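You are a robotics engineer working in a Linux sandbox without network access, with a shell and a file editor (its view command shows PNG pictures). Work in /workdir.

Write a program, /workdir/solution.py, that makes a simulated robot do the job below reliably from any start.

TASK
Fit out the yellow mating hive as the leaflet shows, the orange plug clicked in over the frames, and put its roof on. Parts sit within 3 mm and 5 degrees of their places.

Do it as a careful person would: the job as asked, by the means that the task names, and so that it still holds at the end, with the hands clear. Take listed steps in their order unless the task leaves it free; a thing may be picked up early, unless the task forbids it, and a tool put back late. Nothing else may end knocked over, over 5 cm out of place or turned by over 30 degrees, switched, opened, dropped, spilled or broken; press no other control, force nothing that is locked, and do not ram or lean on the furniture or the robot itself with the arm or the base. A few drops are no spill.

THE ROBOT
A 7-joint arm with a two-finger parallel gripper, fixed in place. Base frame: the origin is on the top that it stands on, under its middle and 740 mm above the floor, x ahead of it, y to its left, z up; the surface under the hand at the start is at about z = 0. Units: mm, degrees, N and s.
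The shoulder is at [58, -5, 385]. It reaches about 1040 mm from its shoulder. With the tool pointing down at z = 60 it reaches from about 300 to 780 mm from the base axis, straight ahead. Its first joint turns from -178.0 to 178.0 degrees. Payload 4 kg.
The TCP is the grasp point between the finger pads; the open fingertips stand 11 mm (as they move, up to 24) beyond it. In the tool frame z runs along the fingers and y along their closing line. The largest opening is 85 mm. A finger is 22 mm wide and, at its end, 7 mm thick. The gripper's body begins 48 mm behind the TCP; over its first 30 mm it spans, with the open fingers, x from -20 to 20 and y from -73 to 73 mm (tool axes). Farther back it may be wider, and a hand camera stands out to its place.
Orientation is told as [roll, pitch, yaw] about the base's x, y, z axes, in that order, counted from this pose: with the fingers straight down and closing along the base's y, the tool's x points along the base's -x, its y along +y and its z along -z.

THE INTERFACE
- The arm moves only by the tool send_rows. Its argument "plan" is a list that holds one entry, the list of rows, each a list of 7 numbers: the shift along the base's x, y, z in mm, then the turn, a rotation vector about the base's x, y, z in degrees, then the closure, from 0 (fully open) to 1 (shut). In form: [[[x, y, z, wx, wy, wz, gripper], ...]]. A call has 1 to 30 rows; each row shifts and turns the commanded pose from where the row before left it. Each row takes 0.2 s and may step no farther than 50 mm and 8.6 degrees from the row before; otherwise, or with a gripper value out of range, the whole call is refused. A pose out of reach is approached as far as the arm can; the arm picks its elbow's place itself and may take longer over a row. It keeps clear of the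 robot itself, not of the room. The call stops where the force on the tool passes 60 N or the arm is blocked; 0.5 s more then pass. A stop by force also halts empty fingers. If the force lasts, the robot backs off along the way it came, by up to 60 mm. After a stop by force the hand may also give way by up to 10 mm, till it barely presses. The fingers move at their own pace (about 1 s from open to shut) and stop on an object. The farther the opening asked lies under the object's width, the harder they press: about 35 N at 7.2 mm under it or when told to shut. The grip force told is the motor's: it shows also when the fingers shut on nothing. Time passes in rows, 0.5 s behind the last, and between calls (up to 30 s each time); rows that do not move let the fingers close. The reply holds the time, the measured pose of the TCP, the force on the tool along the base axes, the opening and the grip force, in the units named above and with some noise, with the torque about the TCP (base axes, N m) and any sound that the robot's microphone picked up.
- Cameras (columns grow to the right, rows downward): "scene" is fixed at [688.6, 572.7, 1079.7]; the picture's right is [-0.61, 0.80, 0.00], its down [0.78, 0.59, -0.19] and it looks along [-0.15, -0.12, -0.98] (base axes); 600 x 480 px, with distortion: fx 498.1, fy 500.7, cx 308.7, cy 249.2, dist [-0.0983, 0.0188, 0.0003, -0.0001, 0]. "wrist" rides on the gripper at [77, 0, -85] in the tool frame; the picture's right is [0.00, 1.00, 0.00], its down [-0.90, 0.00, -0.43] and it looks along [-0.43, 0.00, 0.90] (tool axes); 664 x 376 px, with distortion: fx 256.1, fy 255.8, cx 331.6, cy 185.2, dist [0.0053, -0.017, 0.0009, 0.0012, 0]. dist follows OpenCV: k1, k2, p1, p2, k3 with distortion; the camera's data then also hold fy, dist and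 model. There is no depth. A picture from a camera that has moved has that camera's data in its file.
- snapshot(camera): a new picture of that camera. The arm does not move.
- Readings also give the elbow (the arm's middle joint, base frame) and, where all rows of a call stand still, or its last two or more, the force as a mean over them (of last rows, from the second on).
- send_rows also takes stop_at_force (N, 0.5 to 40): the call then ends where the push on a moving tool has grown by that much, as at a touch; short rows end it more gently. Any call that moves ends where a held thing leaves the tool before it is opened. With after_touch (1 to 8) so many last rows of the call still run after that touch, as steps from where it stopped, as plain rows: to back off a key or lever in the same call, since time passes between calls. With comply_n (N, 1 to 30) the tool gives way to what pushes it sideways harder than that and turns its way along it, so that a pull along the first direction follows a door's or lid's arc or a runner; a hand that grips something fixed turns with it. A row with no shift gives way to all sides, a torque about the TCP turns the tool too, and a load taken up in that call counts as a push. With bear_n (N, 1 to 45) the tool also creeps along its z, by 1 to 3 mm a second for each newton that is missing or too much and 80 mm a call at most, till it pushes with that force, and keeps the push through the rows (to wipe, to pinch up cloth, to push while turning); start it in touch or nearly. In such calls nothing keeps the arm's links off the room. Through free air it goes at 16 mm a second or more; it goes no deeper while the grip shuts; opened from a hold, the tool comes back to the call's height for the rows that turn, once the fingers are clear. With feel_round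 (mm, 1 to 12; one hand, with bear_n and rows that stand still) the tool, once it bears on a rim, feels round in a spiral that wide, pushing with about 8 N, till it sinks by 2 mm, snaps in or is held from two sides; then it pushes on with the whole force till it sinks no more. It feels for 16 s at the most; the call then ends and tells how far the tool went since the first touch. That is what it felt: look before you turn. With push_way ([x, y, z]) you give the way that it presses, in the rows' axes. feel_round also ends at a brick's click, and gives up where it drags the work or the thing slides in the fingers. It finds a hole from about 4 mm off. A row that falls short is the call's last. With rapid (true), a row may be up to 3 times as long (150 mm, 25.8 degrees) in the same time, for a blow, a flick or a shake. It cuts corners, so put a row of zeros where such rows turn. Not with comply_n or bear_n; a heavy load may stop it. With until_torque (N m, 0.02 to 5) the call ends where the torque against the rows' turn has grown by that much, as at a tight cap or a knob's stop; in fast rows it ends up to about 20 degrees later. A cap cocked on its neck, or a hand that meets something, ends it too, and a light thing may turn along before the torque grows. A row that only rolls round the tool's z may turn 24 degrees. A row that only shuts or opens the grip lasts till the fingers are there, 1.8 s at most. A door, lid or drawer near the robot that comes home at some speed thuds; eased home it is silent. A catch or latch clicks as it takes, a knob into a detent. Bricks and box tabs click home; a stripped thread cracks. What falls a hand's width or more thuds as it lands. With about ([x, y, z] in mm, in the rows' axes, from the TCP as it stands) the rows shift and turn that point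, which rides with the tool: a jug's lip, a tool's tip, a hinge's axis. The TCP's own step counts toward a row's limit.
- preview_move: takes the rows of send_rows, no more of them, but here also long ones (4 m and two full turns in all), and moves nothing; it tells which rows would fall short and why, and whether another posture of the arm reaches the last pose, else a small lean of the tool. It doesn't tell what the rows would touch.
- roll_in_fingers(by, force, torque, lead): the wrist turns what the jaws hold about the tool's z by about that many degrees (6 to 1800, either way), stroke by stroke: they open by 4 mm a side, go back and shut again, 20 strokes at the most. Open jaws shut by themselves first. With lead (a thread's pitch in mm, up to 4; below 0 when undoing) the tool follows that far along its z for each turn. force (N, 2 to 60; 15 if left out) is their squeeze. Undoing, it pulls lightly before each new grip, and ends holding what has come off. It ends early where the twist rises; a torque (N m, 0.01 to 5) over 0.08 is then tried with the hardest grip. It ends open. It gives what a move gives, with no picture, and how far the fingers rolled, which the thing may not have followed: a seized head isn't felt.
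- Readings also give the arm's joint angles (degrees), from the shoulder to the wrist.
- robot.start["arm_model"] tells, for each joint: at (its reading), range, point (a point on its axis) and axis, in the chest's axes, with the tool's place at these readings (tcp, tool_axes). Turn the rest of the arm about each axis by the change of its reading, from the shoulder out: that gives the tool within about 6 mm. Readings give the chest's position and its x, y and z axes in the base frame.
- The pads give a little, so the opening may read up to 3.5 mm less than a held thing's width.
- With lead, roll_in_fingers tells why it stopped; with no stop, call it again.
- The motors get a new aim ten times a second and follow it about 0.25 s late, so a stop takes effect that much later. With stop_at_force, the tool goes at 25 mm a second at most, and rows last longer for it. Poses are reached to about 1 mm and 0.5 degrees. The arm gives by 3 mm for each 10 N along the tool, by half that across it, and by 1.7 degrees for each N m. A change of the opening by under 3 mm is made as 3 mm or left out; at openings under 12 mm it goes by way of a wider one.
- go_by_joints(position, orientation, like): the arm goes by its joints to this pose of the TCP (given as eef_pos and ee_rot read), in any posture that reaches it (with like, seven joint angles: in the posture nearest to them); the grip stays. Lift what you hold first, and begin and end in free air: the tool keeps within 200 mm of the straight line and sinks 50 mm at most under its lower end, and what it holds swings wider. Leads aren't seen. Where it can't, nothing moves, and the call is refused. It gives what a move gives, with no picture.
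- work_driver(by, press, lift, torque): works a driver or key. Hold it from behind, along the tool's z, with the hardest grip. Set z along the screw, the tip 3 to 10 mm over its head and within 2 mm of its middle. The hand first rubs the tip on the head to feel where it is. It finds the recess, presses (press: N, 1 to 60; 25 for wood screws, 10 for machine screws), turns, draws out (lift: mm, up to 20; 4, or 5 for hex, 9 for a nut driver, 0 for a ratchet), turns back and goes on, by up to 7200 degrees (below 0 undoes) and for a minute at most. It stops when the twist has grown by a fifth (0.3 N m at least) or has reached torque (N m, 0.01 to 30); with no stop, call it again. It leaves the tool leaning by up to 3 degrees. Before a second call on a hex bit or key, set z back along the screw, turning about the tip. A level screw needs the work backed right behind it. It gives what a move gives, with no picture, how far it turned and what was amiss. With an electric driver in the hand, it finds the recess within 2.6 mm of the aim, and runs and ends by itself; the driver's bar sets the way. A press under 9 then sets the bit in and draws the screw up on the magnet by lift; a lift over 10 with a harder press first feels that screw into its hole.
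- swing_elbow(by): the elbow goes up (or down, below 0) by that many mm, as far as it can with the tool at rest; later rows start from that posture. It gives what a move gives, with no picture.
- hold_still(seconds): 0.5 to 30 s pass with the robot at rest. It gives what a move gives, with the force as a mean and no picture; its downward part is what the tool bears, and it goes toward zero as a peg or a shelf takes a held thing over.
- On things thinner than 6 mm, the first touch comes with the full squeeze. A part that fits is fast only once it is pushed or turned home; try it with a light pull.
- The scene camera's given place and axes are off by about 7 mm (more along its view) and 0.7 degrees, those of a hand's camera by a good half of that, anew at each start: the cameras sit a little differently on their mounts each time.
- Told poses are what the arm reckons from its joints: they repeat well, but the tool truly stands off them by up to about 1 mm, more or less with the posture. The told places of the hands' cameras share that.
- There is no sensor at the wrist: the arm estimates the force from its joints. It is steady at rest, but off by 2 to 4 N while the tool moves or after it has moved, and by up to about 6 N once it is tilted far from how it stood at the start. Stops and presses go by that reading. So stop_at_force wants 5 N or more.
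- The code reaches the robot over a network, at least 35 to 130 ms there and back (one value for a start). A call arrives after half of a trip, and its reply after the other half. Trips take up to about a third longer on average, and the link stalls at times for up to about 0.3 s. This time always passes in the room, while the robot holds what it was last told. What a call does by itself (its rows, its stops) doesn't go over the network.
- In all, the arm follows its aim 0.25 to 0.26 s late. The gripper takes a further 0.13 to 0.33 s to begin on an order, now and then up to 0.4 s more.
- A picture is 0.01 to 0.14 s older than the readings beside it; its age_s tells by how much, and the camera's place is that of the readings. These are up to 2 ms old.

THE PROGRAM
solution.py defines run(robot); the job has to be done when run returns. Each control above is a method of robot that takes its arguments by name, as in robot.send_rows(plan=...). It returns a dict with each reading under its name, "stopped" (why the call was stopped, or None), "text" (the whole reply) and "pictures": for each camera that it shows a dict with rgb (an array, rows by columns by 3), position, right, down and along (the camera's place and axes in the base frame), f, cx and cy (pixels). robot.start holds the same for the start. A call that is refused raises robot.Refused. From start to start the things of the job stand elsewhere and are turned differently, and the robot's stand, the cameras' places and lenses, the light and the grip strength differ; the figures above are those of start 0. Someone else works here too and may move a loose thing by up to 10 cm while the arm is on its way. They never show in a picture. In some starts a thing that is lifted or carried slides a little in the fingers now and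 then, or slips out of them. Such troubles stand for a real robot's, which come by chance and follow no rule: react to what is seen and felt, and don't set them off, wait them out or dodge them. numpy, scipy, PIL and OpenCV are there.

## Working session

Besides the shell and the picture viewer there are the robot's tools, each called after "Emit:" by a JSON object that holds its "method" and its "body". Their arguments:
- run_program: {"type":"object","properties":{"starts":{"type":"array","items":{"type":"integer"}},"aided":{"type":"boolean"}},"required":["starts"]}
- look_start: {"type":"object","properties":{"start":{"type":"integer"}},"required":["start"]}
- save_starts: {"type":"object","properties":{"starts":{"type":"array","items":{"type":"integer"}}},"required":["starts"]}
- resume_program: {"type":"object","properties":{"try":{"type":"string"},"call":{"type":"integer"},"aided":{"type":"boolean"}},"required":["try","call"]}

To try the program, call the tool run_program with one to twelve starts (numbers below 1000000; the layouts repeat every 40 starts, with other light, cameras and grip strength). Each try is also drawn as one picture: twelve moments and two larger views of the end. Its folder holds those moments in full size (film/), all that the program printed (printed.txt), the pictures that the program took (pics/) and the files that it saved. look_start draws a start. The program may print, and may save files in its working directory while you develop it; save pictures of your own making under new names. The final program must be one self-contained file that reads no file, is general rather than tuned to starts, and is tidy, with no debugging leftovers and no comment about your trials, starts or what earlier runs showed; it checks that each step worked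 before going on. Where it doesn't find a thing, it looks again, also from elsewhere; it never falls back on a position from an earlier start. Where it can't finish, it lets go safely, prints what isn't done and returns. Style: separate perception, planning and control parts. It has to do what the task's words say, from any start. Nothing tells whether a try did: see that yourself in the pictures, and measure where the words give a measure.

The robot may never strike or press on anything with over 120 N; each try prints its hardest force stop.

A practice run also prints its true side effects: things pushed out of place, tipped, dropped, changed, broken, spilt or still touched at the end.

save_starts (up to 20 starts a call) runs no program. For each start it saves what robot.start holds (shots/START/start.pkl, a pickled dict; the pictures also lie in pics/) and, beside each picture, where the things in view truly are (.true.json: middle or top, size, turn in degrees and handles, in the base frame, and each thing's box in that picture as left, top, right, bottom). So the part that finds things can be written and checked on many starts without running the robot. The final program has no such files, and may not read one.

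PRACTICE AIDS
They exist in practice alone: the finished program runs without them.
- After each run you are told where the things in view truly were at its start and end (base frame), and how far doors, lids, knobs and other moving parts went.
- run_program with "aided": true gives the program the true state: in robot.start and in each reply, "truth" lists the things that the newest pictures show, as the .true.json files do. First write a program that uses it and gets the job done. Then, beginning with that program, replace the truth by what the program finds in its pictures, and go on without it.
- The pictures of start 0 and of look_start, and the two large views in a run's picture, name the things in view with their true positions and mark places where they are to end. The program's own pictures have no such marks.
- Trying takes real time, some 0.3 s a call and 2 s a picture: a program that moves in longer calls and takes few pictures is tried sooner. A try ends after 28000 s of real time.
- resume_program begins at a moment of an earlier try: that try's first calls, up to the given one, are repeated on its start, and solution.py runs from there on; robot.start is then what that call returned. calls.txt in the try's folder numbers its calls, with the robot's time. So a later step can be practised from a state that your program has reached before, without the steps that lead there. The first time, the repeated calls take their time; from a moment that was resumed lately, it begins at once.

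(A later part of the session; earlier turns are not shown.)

```bash
cd /workdir/dev; wc -l p*.py; cat p7_job.py
```

```text
   124 p1_geometry.py
   294 p2_models.py
   513 p3_vision.py
   449 p4_kit.py
   680 p5_planning.py
   144 p6_control.py
   599 p7_job.py
    15 paths.py
    66 phys.py
    11 pm.py
  2895 total


# =============================================================================
# The job: looking, taking, placing, and the steps of the leaflet
# =============================================================================

HANG, ROOF_SEAT = 107.8, 101.5  # heights in the hive of the frames' tops and of the roof's lower edge

# A part, the thing that takes it, its seat there, and the places relative to that thing at which it may be let go.
# The first look at the two is taken from one of the `peeks`: steps to the side, along the closing line and along
# the base's y. `sight` tells whether the wrist camera, at a point in the part's frame, sees the part go in.
# `leeway` is how far off the part may seem: most seats hold their parts more closely than a picture can tell.
Fitting = collections.namedtuple("Fitting", "thing base seat places peeks sight leeway",
                                 defaults=[[(0, 0)], lambda camera: True, 4.0])


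def fittings_of(kit):
    """The leaflet's steps."""
    def either_way(thing, seat, entry, low, *more, falls=(0,)):
        places = [Place(raised(seat, fall) @ twin, entry - fall, low - fall, fall / 40)
                  for fall in falls for twin in thing.twins]
        return Fitting(thing, kit.hive, seat, places, *more)

    # The gate is let go with its foot against the wall, a little way into its guides, and slides home.
    slots = [Place(shift(GATE_X, -74.2, GUIDE_TOP - depth) @ turn(x=np.degrees(0.8 / depth)),
                   RIM + 11 - GUIDE_TOP + depth, depth + 7, 12 / depth) for depth in (22, 17, 13, 10, 7)]
    # Where fingers that hold a hanging part well have no room, it slides the last of its way.
    falls, hole = (0, 5.5, 9, 12.5), shift(HOLE_X, 0, 6)
    return [
        Fitting(kit.gate, kit.hive, shift(GATE_X, -74.5, FLOOR) @ turn(x=1.2), slots,
                [(0, -8)], lambda camera: camera[1] < -8),
        either_way(kit.feeder, shift(FEEDER_X, 0, FLOOR), 116, 85),
        either_way(kit.excluder, shift(EXCLUDER_X, 0, HANG), 114, 21, falls=falls),
        *[either_way(frame, shift(x, 0, HANG), 105, 21, falls=falls) for frame, x in zip(kit.frames, FRAME_X[::-1])],
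        either_way(kit.board, shift(z=HANG), 25, 11, [(-50, 0), (50, 0)], lambda camera: camera[2] > 75, 3.2),
        Fitting(kit.plug, kit.board, hole, [Place(hole @ turn(z=yaw), 34, 23) for yaw in range(0, 360, 30)],
                [(-45, 0), (45, 0)], lambda camera: camera[2] > 60),
        either_way(kit.roof, shift(z=ROOF_SEAT), 45, 36, [(-150, 0), (150, 0)], lambda camera: camera[2] > 110, 2.5)]


def nearest_seat(fitting):
    """Of the ways in which a part can sit in its seat, the one that is nearest to how it is turned."""
    seats = [fitting.seat @ twin for twin in fitting.thing.twins]
    return min(seats, key=lambda seat: apart(fitting.base.pose @ seat, fitting.thing.pose)[1])


class Worker:
    def __init__(self, robot):
        self.kit = Kit()
        self.control = Control(robot, self.kit.hand)
        self.planner = Planner(self.control.arm, self.kit)
        self.fittings = fittings_of(self.kit)
        self.held, self.plan = None, None
        self.goal = None  # the tool pose that the hand is making for
        self.home = np.eye(4)  # where the hive belongs, in its own frame

    # ---- getting about

    def router(self):
        load = self.held and (self.held.shape, self.held.local)
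        return Router(self.control.arm, self.kit.obstacles(self.kit.hand), min(self.control.opening, 85), load)

    def follow(self, route):
        for leg in route[1]:
            if apart(self.control.pose, leg[-1])[0] > 1 or len(leg) > 1:
                self.control.move(leg)

    def travel(self, end, onward=()):
        """Go through free air to a pose, in a posture from which the arm can follow the poses onward."""
        self.travel_to_any([(end, onward)])

    def travel_to_any(self, goals):
        """Go to one of the first (pose, poses onward), if possible without a change of posture; its number."""
        control, router = self.control, self.router()
        for number, (end, onward) in enumerate(goals[:12]):
            courses = self.planner.courses(self.held, end @ self.held.local) if self.held else []
            for course in courses[:24] + [None]:
                if route := router.route(control.posture[None], control.pose, end, onward, course):
                    self.follow(route)
                    return number
        route = router.route(control.posture[None], control.pose, router.hub(control.pose))
        if route:
            self.follow(route)
        else:
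            control.feel([router.aloft(control.pose, 300)], 15)
        if router.aloft(control.pose, 250)[2, 3] < control.pose[2, 3] + 1:
            for number, (end, onward) in enumerate(goals[:20]):
                for stations, route in router.swings(control.posture, (router.hub(end), control.pose), end, onward):
                    if all(map(control.swing, stations)):
                        self.follow(route)
                        return number
        raise Trouble("there is no free way")

    # ---- looking

    def visit(self, target, distance, earlier=()):
        """Take a picture of a point with the wrist camera, from elsewhere than the earlier ones."""
        poses = self.planner.vantages(target, distance, self.control.pose, [view.tool for view in earlier])
        self.travel_to_any([(pose, ()) for pose in poses])
        return self.control.look("wrist")

    def calibrate(self, scene):
        """Calibrate both cameras on the hive, which the scene camera has found; whether that has worked."""
        kit, views, sightings = self.kit, [scene], [self.kit.hive.pose]
        for distance in (300, 240, 240):
            views.append(self.visit(kit.hive.centre, distance, views[1:]))
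            found = kit.sight_hive(views[-1])
            if found.share < 0.6:
                return False
            sightings.append(found.pose)
            kit.hive.pose = upright(found.pose)
        kit.hive.pose = sightings[0]
        if kit.calibrate(views, sightings):
            for view in views[1:]:
                kit.learn(view)
            kit.update(scene)
            kit.update(self.control.look("scene"))
        return kit.hive.sure

    def survey(self):
        """Find the things and calibrate the cameras; the arm moves out of the way where that fails."""
        kit, control = self.kit, self.control
        for side in (-25, 50, -25, -25, None):
            scene = control.look("scene")
            kit.update(scene)
            if kit.hive.known and self.calibrate(scene):
                break
            if side is None:
                raise Hopeless("the hive is not to be seen")
            for camera in control.cameras.values():
                camera.reset()
            hub = self.router().hub(control.pose)
            control.feel(through([control.pose, hub, turned_about(hub, control.arm.shoulder, z=side)]))
        for thing in kit.loose():
            if not thing.known and thing is not kit.rest:
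                self.hunt(thing)
        kit.mark_bench()

    def review(self, view, target):
        """Bring a thing up to date, and what stands near it, but for the parts that have been fitted."""
        kit, centre = self.kit, target.centre
        for thing in kit.things:
            near = thing.known and thing.shape.distance(carry(inverse(thing.pose), [centre]))[0] < 90
            if near and (thing is target or not thing.rides(kit.hive)) and kit.track(view, thing) is False:
                thing.doubt()
        kit.learn(view)

    def inspect(self, thing):
        """Find a thing on the table in a close picture, or lose it."""
        views, distance = [], 170 + thing.shape.radius
        while len(views) < 2 and not thing.sure and thing.levelled(thing.pose) is not None \
                and self.planner.vantages(thing.centre, distance, self.control.pose):
            views.append(self.visit(thing.centre, distance, views))
            like = thing.levelled(thing.pose) if thing in (self.kit.hive, self.kit.rack) else None
            found = self.kit.find(views[-1], thing, (thing.centre[:2], 130), like)
            if found.share > 0.55 and (thing not in self.kit.parts or self.kit.plausible(thing, found.pose)):
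                thing.pose, thing.sure = self.kit.way_up(views, thing, found.pose), True
                self.review(views[-1], thing)
        if not thing.sure:
            thing.lose()

    def examine(self, site, thing):
        """Look at a place from several sides, till a lost part is found there."""
        kit, views = self.kit, []
        while len(views) < 5 and not thing.known:
            views.append(self.visit(np.r_[site, 50], 290, views))
            for other in kit.standing():
                kit.track(views[-1], other)
            kit.learn(views[-1], but=(YELLOW, LINER))
            if len(views) >= 3:
                kit.recover(views, site)
        for view, other in itertools.product(views, kit.standing()):
            if not other.sure:
                kit.track(view, other)

    def hunt(self, thing):
        """Look for a lost thing: round its last place, where the scene camera shows its colours, then all over."""
        kit = self.kit
        middle = (kit.hive.pose if kit.hive.known else kit.hive.last)[:3, 3] * (1, 1, 0)
        if thing in kit.parts and thing.last is not None:
            sites = []
            for pose in thing.hints[::-1]:
                site = carry(pose, thing.shape.centre)[:2]
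                if not thing.known and all(np.linalg.norm(site - other) > 150 for other in sites):
                    sites.append(site)
                    self.examine(site, thing)
            if not thing.known:
                self.control.feel([self.router().hub(self.control.pose)])
                pose = kit.quest([self.control.look("scene")], thing, middle[:2], 600).best([])[0]
                if kit.inland(pose[:2, 3]) > -150:
                    self.examine(carry(pose, thing.shape.centre)[:2], thing)
        for back, aside in ((None, None), (250, 200), (250, -200), (0, 250), (-150, 0), (0, -250)):
            if thing.known:
                return
            if back is None:
                kit.spot(self.control.look("scene"), thing)
            else:
                site = middle - back * unit(middle) + aside * np.cross(UP, unit(middle))
                kit.spot(self.visit(site, 430), thing, (site[:2], 380))
            if thing.known:
                self.inspect(thing)

    def locate(self, thing):
        """Make sure of where a part is, and of what is round it."""
        kit = self.kit
        kit.update(self.control.look("scene"))
        for other in dict.fromkeys([thing.carrier or thing, kit.hive] + kit.things):
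            needed = other in (thing.carrier or thing, kit.hive)
            if needed and other.known and not other.sure:
                self.inspect(other)
            if not other.known and other.carrier is None and (needed or other.last is not None):
                self.hunt(other)
                other.last = other.last if needed else None
        if not kit.hive.known:
            raise Missing("the hive is not to be seen")

    def seated(self, fitting):
        thing, base = fitting.thing, fitting.base
        if thing is self.kit.plug and thing.carrier is base and self.control.clicked:
            return True
        return thing.known and thing.sure and base.known \
            and np.less(thing.offset(thing.pose, base.pose @ fitting.seat), (fitting.leeway, 4.8)).all()

    def verify(self, *fittings):
        """Measure parts that should be in their seats, looking from elsewhere where they do not seem to be."""
        kit, views = self.kit, []
        target = np.mean([carry(each.base.pose @ each.seat, each.thing.shape.centre) for each in fittings], 0)
        for fitting in fittings:
            fitting.thing.sure = False
        for number in range(3):
            open_ones = [fitting for fitting in fittings if not self.seated(fitting)]
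            if not open_ones:
                return
            views.append(self.visit(target, 230, views) if number or len(fittings) > 1 else self.control.look("wrist"))
            if kit.track(views[-1], kit.hive) is not False:
                for fitting in open_ones:
                    kit.track(views[-1], fitting.thing)
        for fitting in fittings:
            if not fitting.thing.sure:
                fitting.thing.doubt()

    # ---- taking and placing

    def pinch(self, thing, plan):
        """Close the fingers on a thing; False if it or the hive is no longer where the plan has it."""
        kit, control, way = self.kit, self.control, plan.taking.way
        tool = self.goal = plan.start @ plan.grip.before
        control.set_opening(plan.taking.opening)
        self.travel(raised(tool, HOVER, way), [tool, raised(tool, HOVER, way)] + plan.onward)
        before = {other: other.pose for other in kit.things if other.known}
        self.review(control.look("wrist"), thing)
        if thing.known and not thing.sure:
            thing.doubt()
        if not thing.sure or not all(other.known for other in before) \
                or not all(within(other.pose, before[other], 8, 6) for other in (thing, kit.hive)):
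            return False
        tool = thing.pose @ plan.grip.before
        if min(hand_clearance(raised(tool, height, way), plan.taking.opening, kit.obstacles(thing))
               for height in (0, 35)) < -1.5:
            raise Trouble(f"there is no room for the hand at the {thing.name}")
        control.settle(raised(tool, 35, way))
        if not control.feel([tool], 5, stop_at_force=8):
            control.settle(tool)
        if within(control.pose, tool, 3, 3):
            control.set_opening(0)
            askew = 0.25 * abs(plan.grip.twist)  # a thing turns the last of its way only once it is lifted
            if -min(4.5, 0.8 * plan.grip.width) < control.opening - plan.grip.width < 2.5 + askew:
                return True
            control.set_opening(plan.taking.opening)
        control.move([raised(control.pose, HOVER, way)], 15)
        if thing.astray:
            thing.lose()
        else:
            thing.doubt()
        raise Trouble(f"the {thing.name} could not be gripped")

    def lift(self, thing, plan):
        self.held, self.plan = thing, plan._replace(start=thing.pose)
        thing.carrier, thing.local = self.kit.hand, inverse(plan.grip.tool)
        self.control.move([raised(self.control.aim, HOVER, plan.taking.way)], 10)
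        self.goal = plan.place.pose @ plan.grip.tool

    def shunt(self, fitting, sequel):
        """Slide the hive by its rim, well within its place, so that there is a move for a part; whether that helps."""
< truncated lines 297-321 >
...(view, self.held) and self.control.opening < max(self.plan.grip.width - 5, 1):
            raise Dropped(f"the {self.held.name} is no longer in the fingers")
        self.kit.learn(view)
        if base is None:
            return None
        seen = self.kit.track(view, self.kit.hive)
        return seen if base is self.kit.hive else self.kit.track(view, base)

    def let_go(self, opening, carrier, way=UP):
        control = self.control
        control.set_opening(opening)
        self.held.ride(carrier)
        self.held.sure, self.held = False, None
        control.move([raised(control.pose, HOVER, way)], 10)

    def lay_down(self, pose, opening, way=UP):
        """Set the held thing down in a pose."""
        control, thing = self.control, self.held
        self.travel(raised(pose, 30, way) @ inverse(thing.local), [pose @ inverse(thing.local)])
        self.gauge()
        tool = pose @ inverse(thing.local)
        control.settle(raised(tool, 30, way))
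        if not control.feel([raised(tool, 6, way)], 4, stop_at_force=8):
            control.feel([raised(tool, -1.5)], 1.5, stop_at_force=6)
        self.let_go(opening, None, way)
        if within(thing.pose, pose, 5, 5):
            thing.pose = pose
        if thing.levelled(thing.pose) is None:
            thing.doubt()

    def holding(self, fitting, height=0.0, aside=(0, 0, 0)):
        """The tool pose that has the held part over its place."""
        return shift(*aside) @ raised(fitting.base.pose @ self.plan.place.local, height) @ inverse(self.held.local)

    def approach(self, fitting):
        """Bring the held part over its place, by way of a pose in which one picture shows both."""
        kit, control, base, place = self.kit, self.control, fitting.base, self.plan.place
        tool, router = functools.partial(self.holding, fitting), self.router()
        asides = [a * unit(tool()[:3, 1] * (1, 1, 0)) + b * base.pose[:3, 1] for a, b in fitting.peeks]
        asides.sort(key=lambda aside: self.planner.peril(self.held, (base.centre + aside)[:2], router.bodies) - min(
            control.arm.slack(tool(place.entry, aside)), 4 * router.free([tool(place.entry, aside)]), 60) / 60)
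        asides, checked = asides + [(0, 0, 0)], False
        for _ in range(5):
            aim = tool()
            if not within(control.pose, tool(place.entry, asides[0]), 15, 8):
                goals = [(tool(place.entry, aside), [tool(place.low), aim]) for aside in asides]
                asides.insert(0, asides.pop(self.travel_to_any(goals)))
            control.settle(tool(place.entry, asides[0]))
            seen = self.gauge(base)
            if not (seen or seen is None and checked):
                control.move([router.aloft(control.pose, 230)])
                kit.update(control.look("scene"))
                kit.track(self.visit(kit.hive.centre, 330), kit.hive)
                checked = kit.hive.sure
            elif within(tool(), aim, 4, 2.5):
                return control.settle(tool(place.entry, asides[0] if self.held is kit.gate else (0, 0, 0)))
        raise Trouble(f"the {base.name} is not to be seen under the {self.held.name}")

    def arrived(self, fitting, aside=(0, 0, 0)):
        """Whether the hand has brought the held part to its place, or at most a given step to the side of it."""
        gaps = [difference(self.control.pose, self.holding(fitting, 0, step)) for step in ((0, 0, 0), aside)]
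        return any(np.hypot(*gap[:2]) < 2.5 and gap[2] < 3.5 and np.linalg.norm(gap[3:]) < 4 for gap in gaps)

    def grope(self, fitting):
        """While the plug's collar rests on the rim of the hole, which it hides, set it down a little to the side."""
        control, tool = self.control, functools.partial(self.holding, fitting)
        for angle in (0, 180, 60, 240, 120, 300):
            if 3.5 <= (control.pose - tool())[2, 3] < 8:
                aside = carry(turn(z=angle), (1.5, 0, 0))
                control.move([raised(control.pose, 5)])
                control.settle(tool(9, aside))
                control.feel([tool(-1.5, aside)], 1.5, stop_at_force=7)
        return self.arrived(fitting)

    def insert(self, fitting):
        """Lower the held part into its place, measuring both on the way, and let it go."""
        kit, control, thing, base, place = self.kit, self.control, self.held, fitting.base, self.plan.place
        tool, detour = functools.partial(self.holding, fitting), []
        self.approach(fitting)
        for dodge, lean in zip((0, 1.6, -1.6, 3.2, -3.2, 0), (1.5, 3, 4.5, 1.5, 3, 4.5)):
            bearing = lean * base.pose[:3, 1] * (thing is kit.gate)  # the gate's foot is led along the wall
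            if not control.feel(detour + [tool(place.low)], 5, stop_at_force=8):
                self.gauge(base)
                control.settle(tool(place.low))
                if not control.feel([tool(place.low - 4, bearing), tool(min(place.low - 4, 25), bearing)], 3,
                                    stop_at_force=7):
                    control.feel([tool(-1.5, bearing)], 1.5, stop_at_force=7)
                if not (thing is kit.plug and self.grope(fitting)):
                    self.gauge(base)
                if self.arrived(fitting, bearing):
                    self.let_go(self.plan.leaving.opening, base)
                    thing.hints.append(thing.pose)
                    thing.local = thing.seat = nearest_seat(fitting)
                    return
            control.move([raised(control.pose, 12)])
            kit.hive.sure = False
            self.gauge(base)
            height, aside = max((control.pose - tool())[2, 3], place.low), dodge * base.pose[:3, 1]
            detour = [tool(height - 26, aside)] * int(height - 26 > place.low)
            control.settle(tool(height, aside * len(detour)))
        kit.hive.sure = False
        raise Trouble(f"the {thing.name} does not go in")

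    def put_back(self):
        """Set the held thing down where it was taken, or else on whatever is under it."""
        control, plan = self.control, self.plan
        control.feel([self.router().aloft(control.pose, 137)], 5, stop_at_force=15)
        try:
            self.lay_down(plan.start, plan.taking.opening, plan.taking.way)
        except Dropped:
            raise
        except Trouble:
            control.feel([raised(control.pose, -self.held.centre[2])], stop_at_force=6)
            control.set_opening(plan.taking.opening)

    def regain(self, trouble):
        """Get the hand empty and clear after a trouble."""
        if not isinstance(trouble, Dropped):
            self.planner.failures += [self.goal] * (self.goal is not None)
            if self.held is not None:
                with contextlib.suppress(Dropped):
                    self.put_back()
        if self.held is not None:
            self.held.doubt()
            self.held = None
        self.control.feel([self.router().aloft(self.control.pose, 150)])

    def persist(self, move, *arguments):
        """Make a move again and again while it returns False or meets with trouble."""
        trouble, patience = Trouble("the parts do not stay in their places"), 24
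        while patience > 0:
            try:
                self.goal, patience = None, patience - 1
                if move(*arguments) is not False:
                    return
            except Hopeless:
                raise
            except Trouble as error:
                trouble, patience = error, patience - 7 * isinstance(error, Missing)
                self.regain(error)
        raise trouble

    # ---- the steps

    def bring(self, fitting, plan):
        """Carry out a plan that takes a part to its seat or to the table."""
        if self.pinch(fitting.thing, plan):
            fitting.thing.hints = [fitting.thing.pose, fitting.base.pose @ fitting.seat]
            self.lift(fitting.thing, plan)
            if plan.place.local is None:
                self.lay_down(plan.place.pose, plan.leaving.opening)
            else:
                self.insert(fitting)
                self.verify(fitting)

    def rake(self, thing, stroke):
        """Draw or push a thing along with the shut fingertips."""
        control, start, move = self.control, stroke.start, shift(*(stroke.end - stroke.start)[:3, 3])
        self.goal = start
        control.set_opening(0)
        self.travel(raised(start, HOVER), [start, stroke.end])
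        control.settle(raised(start, 40))
        if stroke.bearing:
            control.settle(raised(start, 12))
            control.feel([raised(start, -10)], 1.5, stop_at_force=5)
            control.feel([move @ control.pose], 5, bear_n=3)
        else:
            control.feel([start], 3, stop_at_force=6)
            control.feel([move @ raised(control.pose, 0.5)], 5, stop_at_force=9)
            control.feel([raised(control.pose, -5, unit(move[:3, 3]))])
        control.move([raised(control.pose, HOVER)], 10)
        control.set_opening(60)
        thing.hints.append(move @ thing.pose)
        thing.lose()

    def free(self, fitting):
        """Get a part out into the open; a frame from the rack, or the hive, may have to make room for that."""
        kit, planner, thing, ready = self.kit, self.planner, fitting.thing, self.planner.ready_rests(fitting)
        neighbours = [other for other in self.fittings if other.thing.carrier is kit.rack and other is not fitting
                      and np.linalg.norm(other.thing.centre - thing.centre) < 150 and not kit.over_hive(thing)]
        if plan := planner.clear_away(thing, ready):
            self.bring(fitting, plan)
            thing.astray = not (thing.known and any(thing.pose[2, :3] @ rest[2, :3] > 0.99 for rest in ready))
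        elif stroke := planner.rake(thing, self.control.pose):
            self.rake(thing, stroke)
        else:
            for other in sorted(neighbours, key=lambda other: np.linalg.norm(other.thing.centre - thing.centre)):
                if plan := planner.choose(other, other.thing.handles):
                    self.bring(other, plan)
                    return thing.lose()
            if HIVE.distance(carry(inverse(kit.hive.pose), [thing.centre]))[0] > 160 or not self.shunt(
                    fitting, lambda: planner.clear_away(thing, ready) or planner.rake(thing, self.control.pose)):
                raise Hopeless(f"the {thing.name} cannot be got at")
            thing.lose()

    def advance(self, fitting):
        """One move towards getting a part into its seat; parts that have fallen over the hive come away first."""
        thing, planner = fitting.thing, self.planner
        self.locate(thing)
        if self.seated(fitting):
            return thing.ride(fitting.base, nearest_seat(fitting))
        number = [other.thing for other in self.fittings].index(thing)
        strays = [other for other in self.fittings[number + 1:]
                  if self.kit.over_hive(other.thing) and other.base.known and not self.seated(other)]
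        if strays:
            return self.free(max(strays, key=lambda other: other.thing.centre[2]))
        if not thing.known:
            raise Missing(f"the {thing.name} is not to be seen")
        if not all(map(self.seated, self.fittings[:number])):
            return None
        thing.pose = thing.squared(thing.pose)
        plan, over_hive = planner.choose(fitting, thing.handles), self.kit.over_hive(thing)
        if plan is None and (over_hive or thing.astray):
            plan = planner.choose(fitting, thing.handles + thing.spares)
        if plan:
            return self.bring(fitting, plan)
        ready = planner.ready_rests(fitting)
        if over_hive or thing.astray and ready:
            return self.free(fitting)
        if not self.shunt(fitting, lambda: planner.choose(fitting, thing.handles)):
            if not ready:
                raise Hopeless(f"the {thing.name} cannot be brought to its place")
            thing.astray = True

    def complete(self, fittings):
        """Whether these parts all sit in their seats; if not, a move is made towards that."""
        for a, b in itertools.permutations(self.fittings, 2):
            if a.thing.shape is b.thing.shape and self.seated(a._replace(thing=b.thing)) and not self.seated(a):
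                a.thing.swap(b.thing)
        missing = [fitting for fitting in fittings if not self.seated(fitting)]
        if missing:
            self.advance(missing[0])
        return not missing

    def press_plug(self):
        """Press on the plug's head with the shut fingertips."""
        plug, control = self.kit.plug, self.control
        control.set_opening(0)
        pokes = self.planner.pokes(carry(plug.pose, (0, 0, 16)), control.pose, self.kit.obstacles(), 5)
        self.travel_to_any([(raised(tool, 40), [raised(tool, -5)]) for tool in pokes])
        tool = self.goal = raised(control.aim, -40)
        control.settle(raised(tool, 10))
        control.feel([raised(tool, -4)], 1.5, stop_at_force=6)
        control.press(52)
        control.move([raised(tool, 70)])
        control.set_opening(60)

    def fit_plug(self, fittings):
        self.control.clicked = False
        for _ in range(4):
            self.persist(self.complete, fittings)
            if not self.control.clicked:
                self.persist(self.press_plug)
            self.persist(self.verify, *fittings[-2:])
            if self.control.clicked:
                return
        raise Trouble("the plug does not click in")

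    def recheck(self, fittings):
        """Before the hive is covered, put right what has been disturbed in it."""
        self.persist(self.verify, *fittings[1:])
        self.persist(self.complete, fittings)

    def withdraw(self):
        """Set down whatever is still held, and take the hand up and clear."""
        if self.held is not None:
            self.regain(Trouble("the job has ended"))
        self.control.feel([self.router().aloft(self.control.pose, 260)])

    def steps(self):
        """The steps of the job, as (name, function)."""
        kit, fittings = self.kit, self.fittings
        steps = [("survey", functools.partial(self.persist, self.survey))]
        for count, fitting in enumerate(fittings):
            if fitting.thing is kit.board:
                steps.append(("check of the inside", functools.partial(self.recheck, fittings[:count])))
            step = self.fit_plug if fitting.thing is kit.plug else functools.partial(self.persist, self.complete)
            steps.append((fitting.thing.name, functools.partial(step, fittings[:count + 1])))
        return steps


def run(robot):
    worker = Worker(robot)
    steps = worker.steps()
    for number, (_, step) in enumerate(steps):
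        try:
            step()
        except Exception as trouble:  # whatever has stopped the job, the hand must end empty and clear
            print(f"Stopped: {trouble}. Not done: {', '.join(name for name, _ in steps[number:])}.")
            break
    worker.withdraw()
```

```bash
cd /workdir/dev; sed -n 290,325p p7_job.py; cat p6_control.py
```

```text
        with contextlib.suppress(Dropped):
            for _ in range(3):
                grip = inverse(hive.pose) @ control.pose
                lag = shift(*(control.aim - control.pose)[:2, 3])
                stop = control.feel([lag @ plan.place.pose @ grip], 4, stop_at_force=30)
                hive.pose = control.pose @ inverse(grip)
                if not self.kit.track(control.look("wrist"), hive) or stop or within(hive.pose, plan.place.pose, 3, 3):
                    break
        control.set_opening(plan.leaving.opening + 8)
        control.aim = control.pose
        control.move([raised(control.pose, HOVER)], 10)
        hive.sure = False
        self.inspect(hive)
        self.home = inverse(hive.pose if hive.known else hive.last) @ home
        return True

    def gauge(self, base=None):
        """Measure the held part and the thing that takes it in one picture; what `track` says of that thing."""
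        view = self.control.look("wrist")
        if not self.kit.gauge(view, self.held) and self.control.opening < max(self.plan.grip.width - 5, 1):
            raise Dropped(f"the {self.held.name} is no longer in the fingers")
        self.kit.learn(view)
        if base is None:
            return None
        seen = self.kit.track(view, self.kit.hive)
        return seen if base is self.kit.hive else self.kit.track(view, base)

    def let_go(self, opening, carrier, way=UP):
        control = self.control
        control.set_opening(opening)
        self.held.ride(carrier)
        self.held.sure, self.held = False, None
        control.move([raised(control.pose, HOVER, way)], 10)

    def lay_down(self, pose, opening, way=UP):
        """Set the held thing down in a pose."""


# =============================================================================
# Control: moving the arm, working the fingers, taking pictures
# =============================================================================

class Trouble(Exception):
    """A step has not gone as planned."""


class Dropped(Trouble):
    """The held thing has left the fingers."""


class Missing(Trouble):
    """A thorough search has not found a thing."""


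class Hopeless(Trouble):
    """Trying again would not help."""


def ramped_strides(length, top, gain):
    """The lengths of the rows of one call, which grow and shrink by `gain`, and cover at most this length."""
    for count in range(1, 31):
        rank = np.arange(1, count + 1)
        strides = np.minimum(gain * np.minimum(rank, rank[::-1]), top)
        if strides.sum() >= length:
            break
    return strides * min(length / strides.sum(), 1.0)


class Control:
    """The robot, commanded by poses. `aim` is the commanded pose, and `pose` the measured one."""

    def __init__(self, robot, hand):
        self.robot, self.hand, self.clicked = robot, hand, False
        self.note(robot.start)
        self.aim = self.pose
        self.arm = Kinematics(robot.start["arm_model"], np.array(robot.start["chest position"]))
        self.cameras = {"wrist": Camera([3, 3, 3, 0.4, 0.4, 0.4]), "scene": Camera([8, 8, 12, 0.7, 0.7, 0.7])}
        self.closure = float(np.clip(1 - self.opening / 85, 0, 1))

    def note(self, reading):
        self.reading, self.hand.pose = reading, pose_of_reading(reading)
        self.clicked |= bool(re.search(r"heard:.*(snap|click)", reading.get("text") or ""))

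    @property
    def pose(self):
        return self.hand.pose

    @property
    def posture(self):
        return np.array(self.reading["joint angles"], float)

    @property
    def opening(self):
        return self.reading["gripper_width"]

    def send(self, steps, **options):
        rows = [[float(value) for value in step] + [self.closure] for step in steps]
        self.note(self.robot.send_rows(plan=[rows], **options))
        stop = self.reading["stopped"] or ("out of reach" if "out of reach" in self.reading["text"] else "")
        self.aim = self.pose if stop else functools.reduce(nudged, steps, self.aim)
        if "left the tool" in stop:
            raise Dropped("it slipped out of the fingers")
        return stop

    def feel(self, poses, stride=45.0, **options):
        """Move through the poses, starting and ending gently; why the move was stopped, if it was."""
        path = [self.aim] + list(poses)
        marks = np.cumsum([0] + [max(apart(a, b) * np.array([1, 5.5])) + 1e-6 for a, b in zip(path, path[1:])])
        stretch = max(np.hypot(*self.arm.wrist(pose)[:2]) for pose in path)
        gain, done, stop = np.interp(stretch, (560, 660), (12, 4)), 0.0, ""
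        while done < marks[-1] - 1e-7 and not stop:
            places = done + np.cumsum(ramped_strides(marks[-1] - done, stride, gain))
            numbers = np.interp(places, marks, np.arange(len(path))) - 1e-9
            rows = [nudged(path[int(n)], n % 1 * difference(path[int(n) + 1], path[int(n)])) for n in numbers]
            done, stop = places[-1], self.send([difference(b, a) for a, b in zip([self.aim] + rows, rows)], **options)
        return stop

    def move(self, poses, stride=45.0):
        """Move through free air. If the outstretched arm stalls, it goes on from where it has got to."""
        for _ in range(4):
            path, idle = through([self.aim] + poses, 5), np.array(self.reading["force"])
            stop = self.feel(poses, stride)
            pushed = np.linalg.norm(self.reading["force"] - idle) > 15
            if "blocked" not in stop or pushed or self.arm.slack(self.pose) > 60:
                break
            done = np.argmin([apart(self.pose, pose)[0] for pose in path])
            poses = [shift(*(self.pose - path[done])[:2, 3]) @ pose for pose in path[done:]]
        if not stop and apart(self.pose, poses[-1])[0] > 2:
            stop = self.send([np.zeros(6)])
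            self.aim = self.pose
        if self.reading["stopped"] or apart(self.pose, poses[-1])[0] > 12:
            raise Trouble(f"the arm did not get through ({stop})")

    def settle(self, pose):
        """Move straight to a pose, and correct what is missing."""
        self.move([pose], 20)
        for _ in range(2):
            if not within(self.pose, pose, 0.3, 0.15):
                self.aim = self.pose
                self.move([pose])

    def press(self, most):
        """Push down ever harder, giving way to the sides, till something clicks or the force is reached."""
        idle = np.array(self.reading["force"])
        for _ in range(20):
            force = self.reading["force"] - idle
            if self.clicked or force[2] > most or self.send([np.r_[0.15 * force[:2], -1.5, 0, 0, 0]] * 2):
                break

    def swing(self, posture):
        """Go by the joints to a posture in free air; whether the arm has found a way."""
        pose = self.arm.forward(posture[None])[0][0]
        try:
            self.note(self.robot.go_by_joints(position=pose[:3, 3].tolist(), like=posture.tolist(),
                                              orientation=angles_of_pose(pose).tolist()))
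        except self.robot.Refused:
            return False
        self.aim = self.pose
        if self.reading["stopped"]:
            raise Trouble(f"the arm did not get through ({self.reading['stopped']})")
        return True

    def set_opening(self, opening):
        self.closure = float(np.clip(1 - opening / 85, 0, 1))
        self.send([np.zeros(6)])

    def look(self, name):
        self.send([np.zeros(6)])
        return self.view(name, self.robot.snapshot(camera=name)["pictures"][name])

    def view(self, name, picture):
        tool, opening = self.pose.copy(), round(min(self.opening, 85))
        if name == "wrist":
            axes = np.c_[picture["right"], picture["down"], picture["along"]]
            tool[:3, :3] = Rotation.from_matrix(axes @ WRIST_MOUNT[:3, :3].T).as_matrix()
            self.hand.pose = tool
            hand = [(finger_shape(opening), tool), (knuckle_shape(opening), tool)]
            return View(picture, self.cameras[name], hand, tool)
        robot = [(finger_shape(opening), tool), (palm_shape(opening), tool), (STAND, np.eye(4)), (POLE, np.eye(4))]
        return View(picture, self.cameras[name], robot + self.arm.bodies(self.posture))
```

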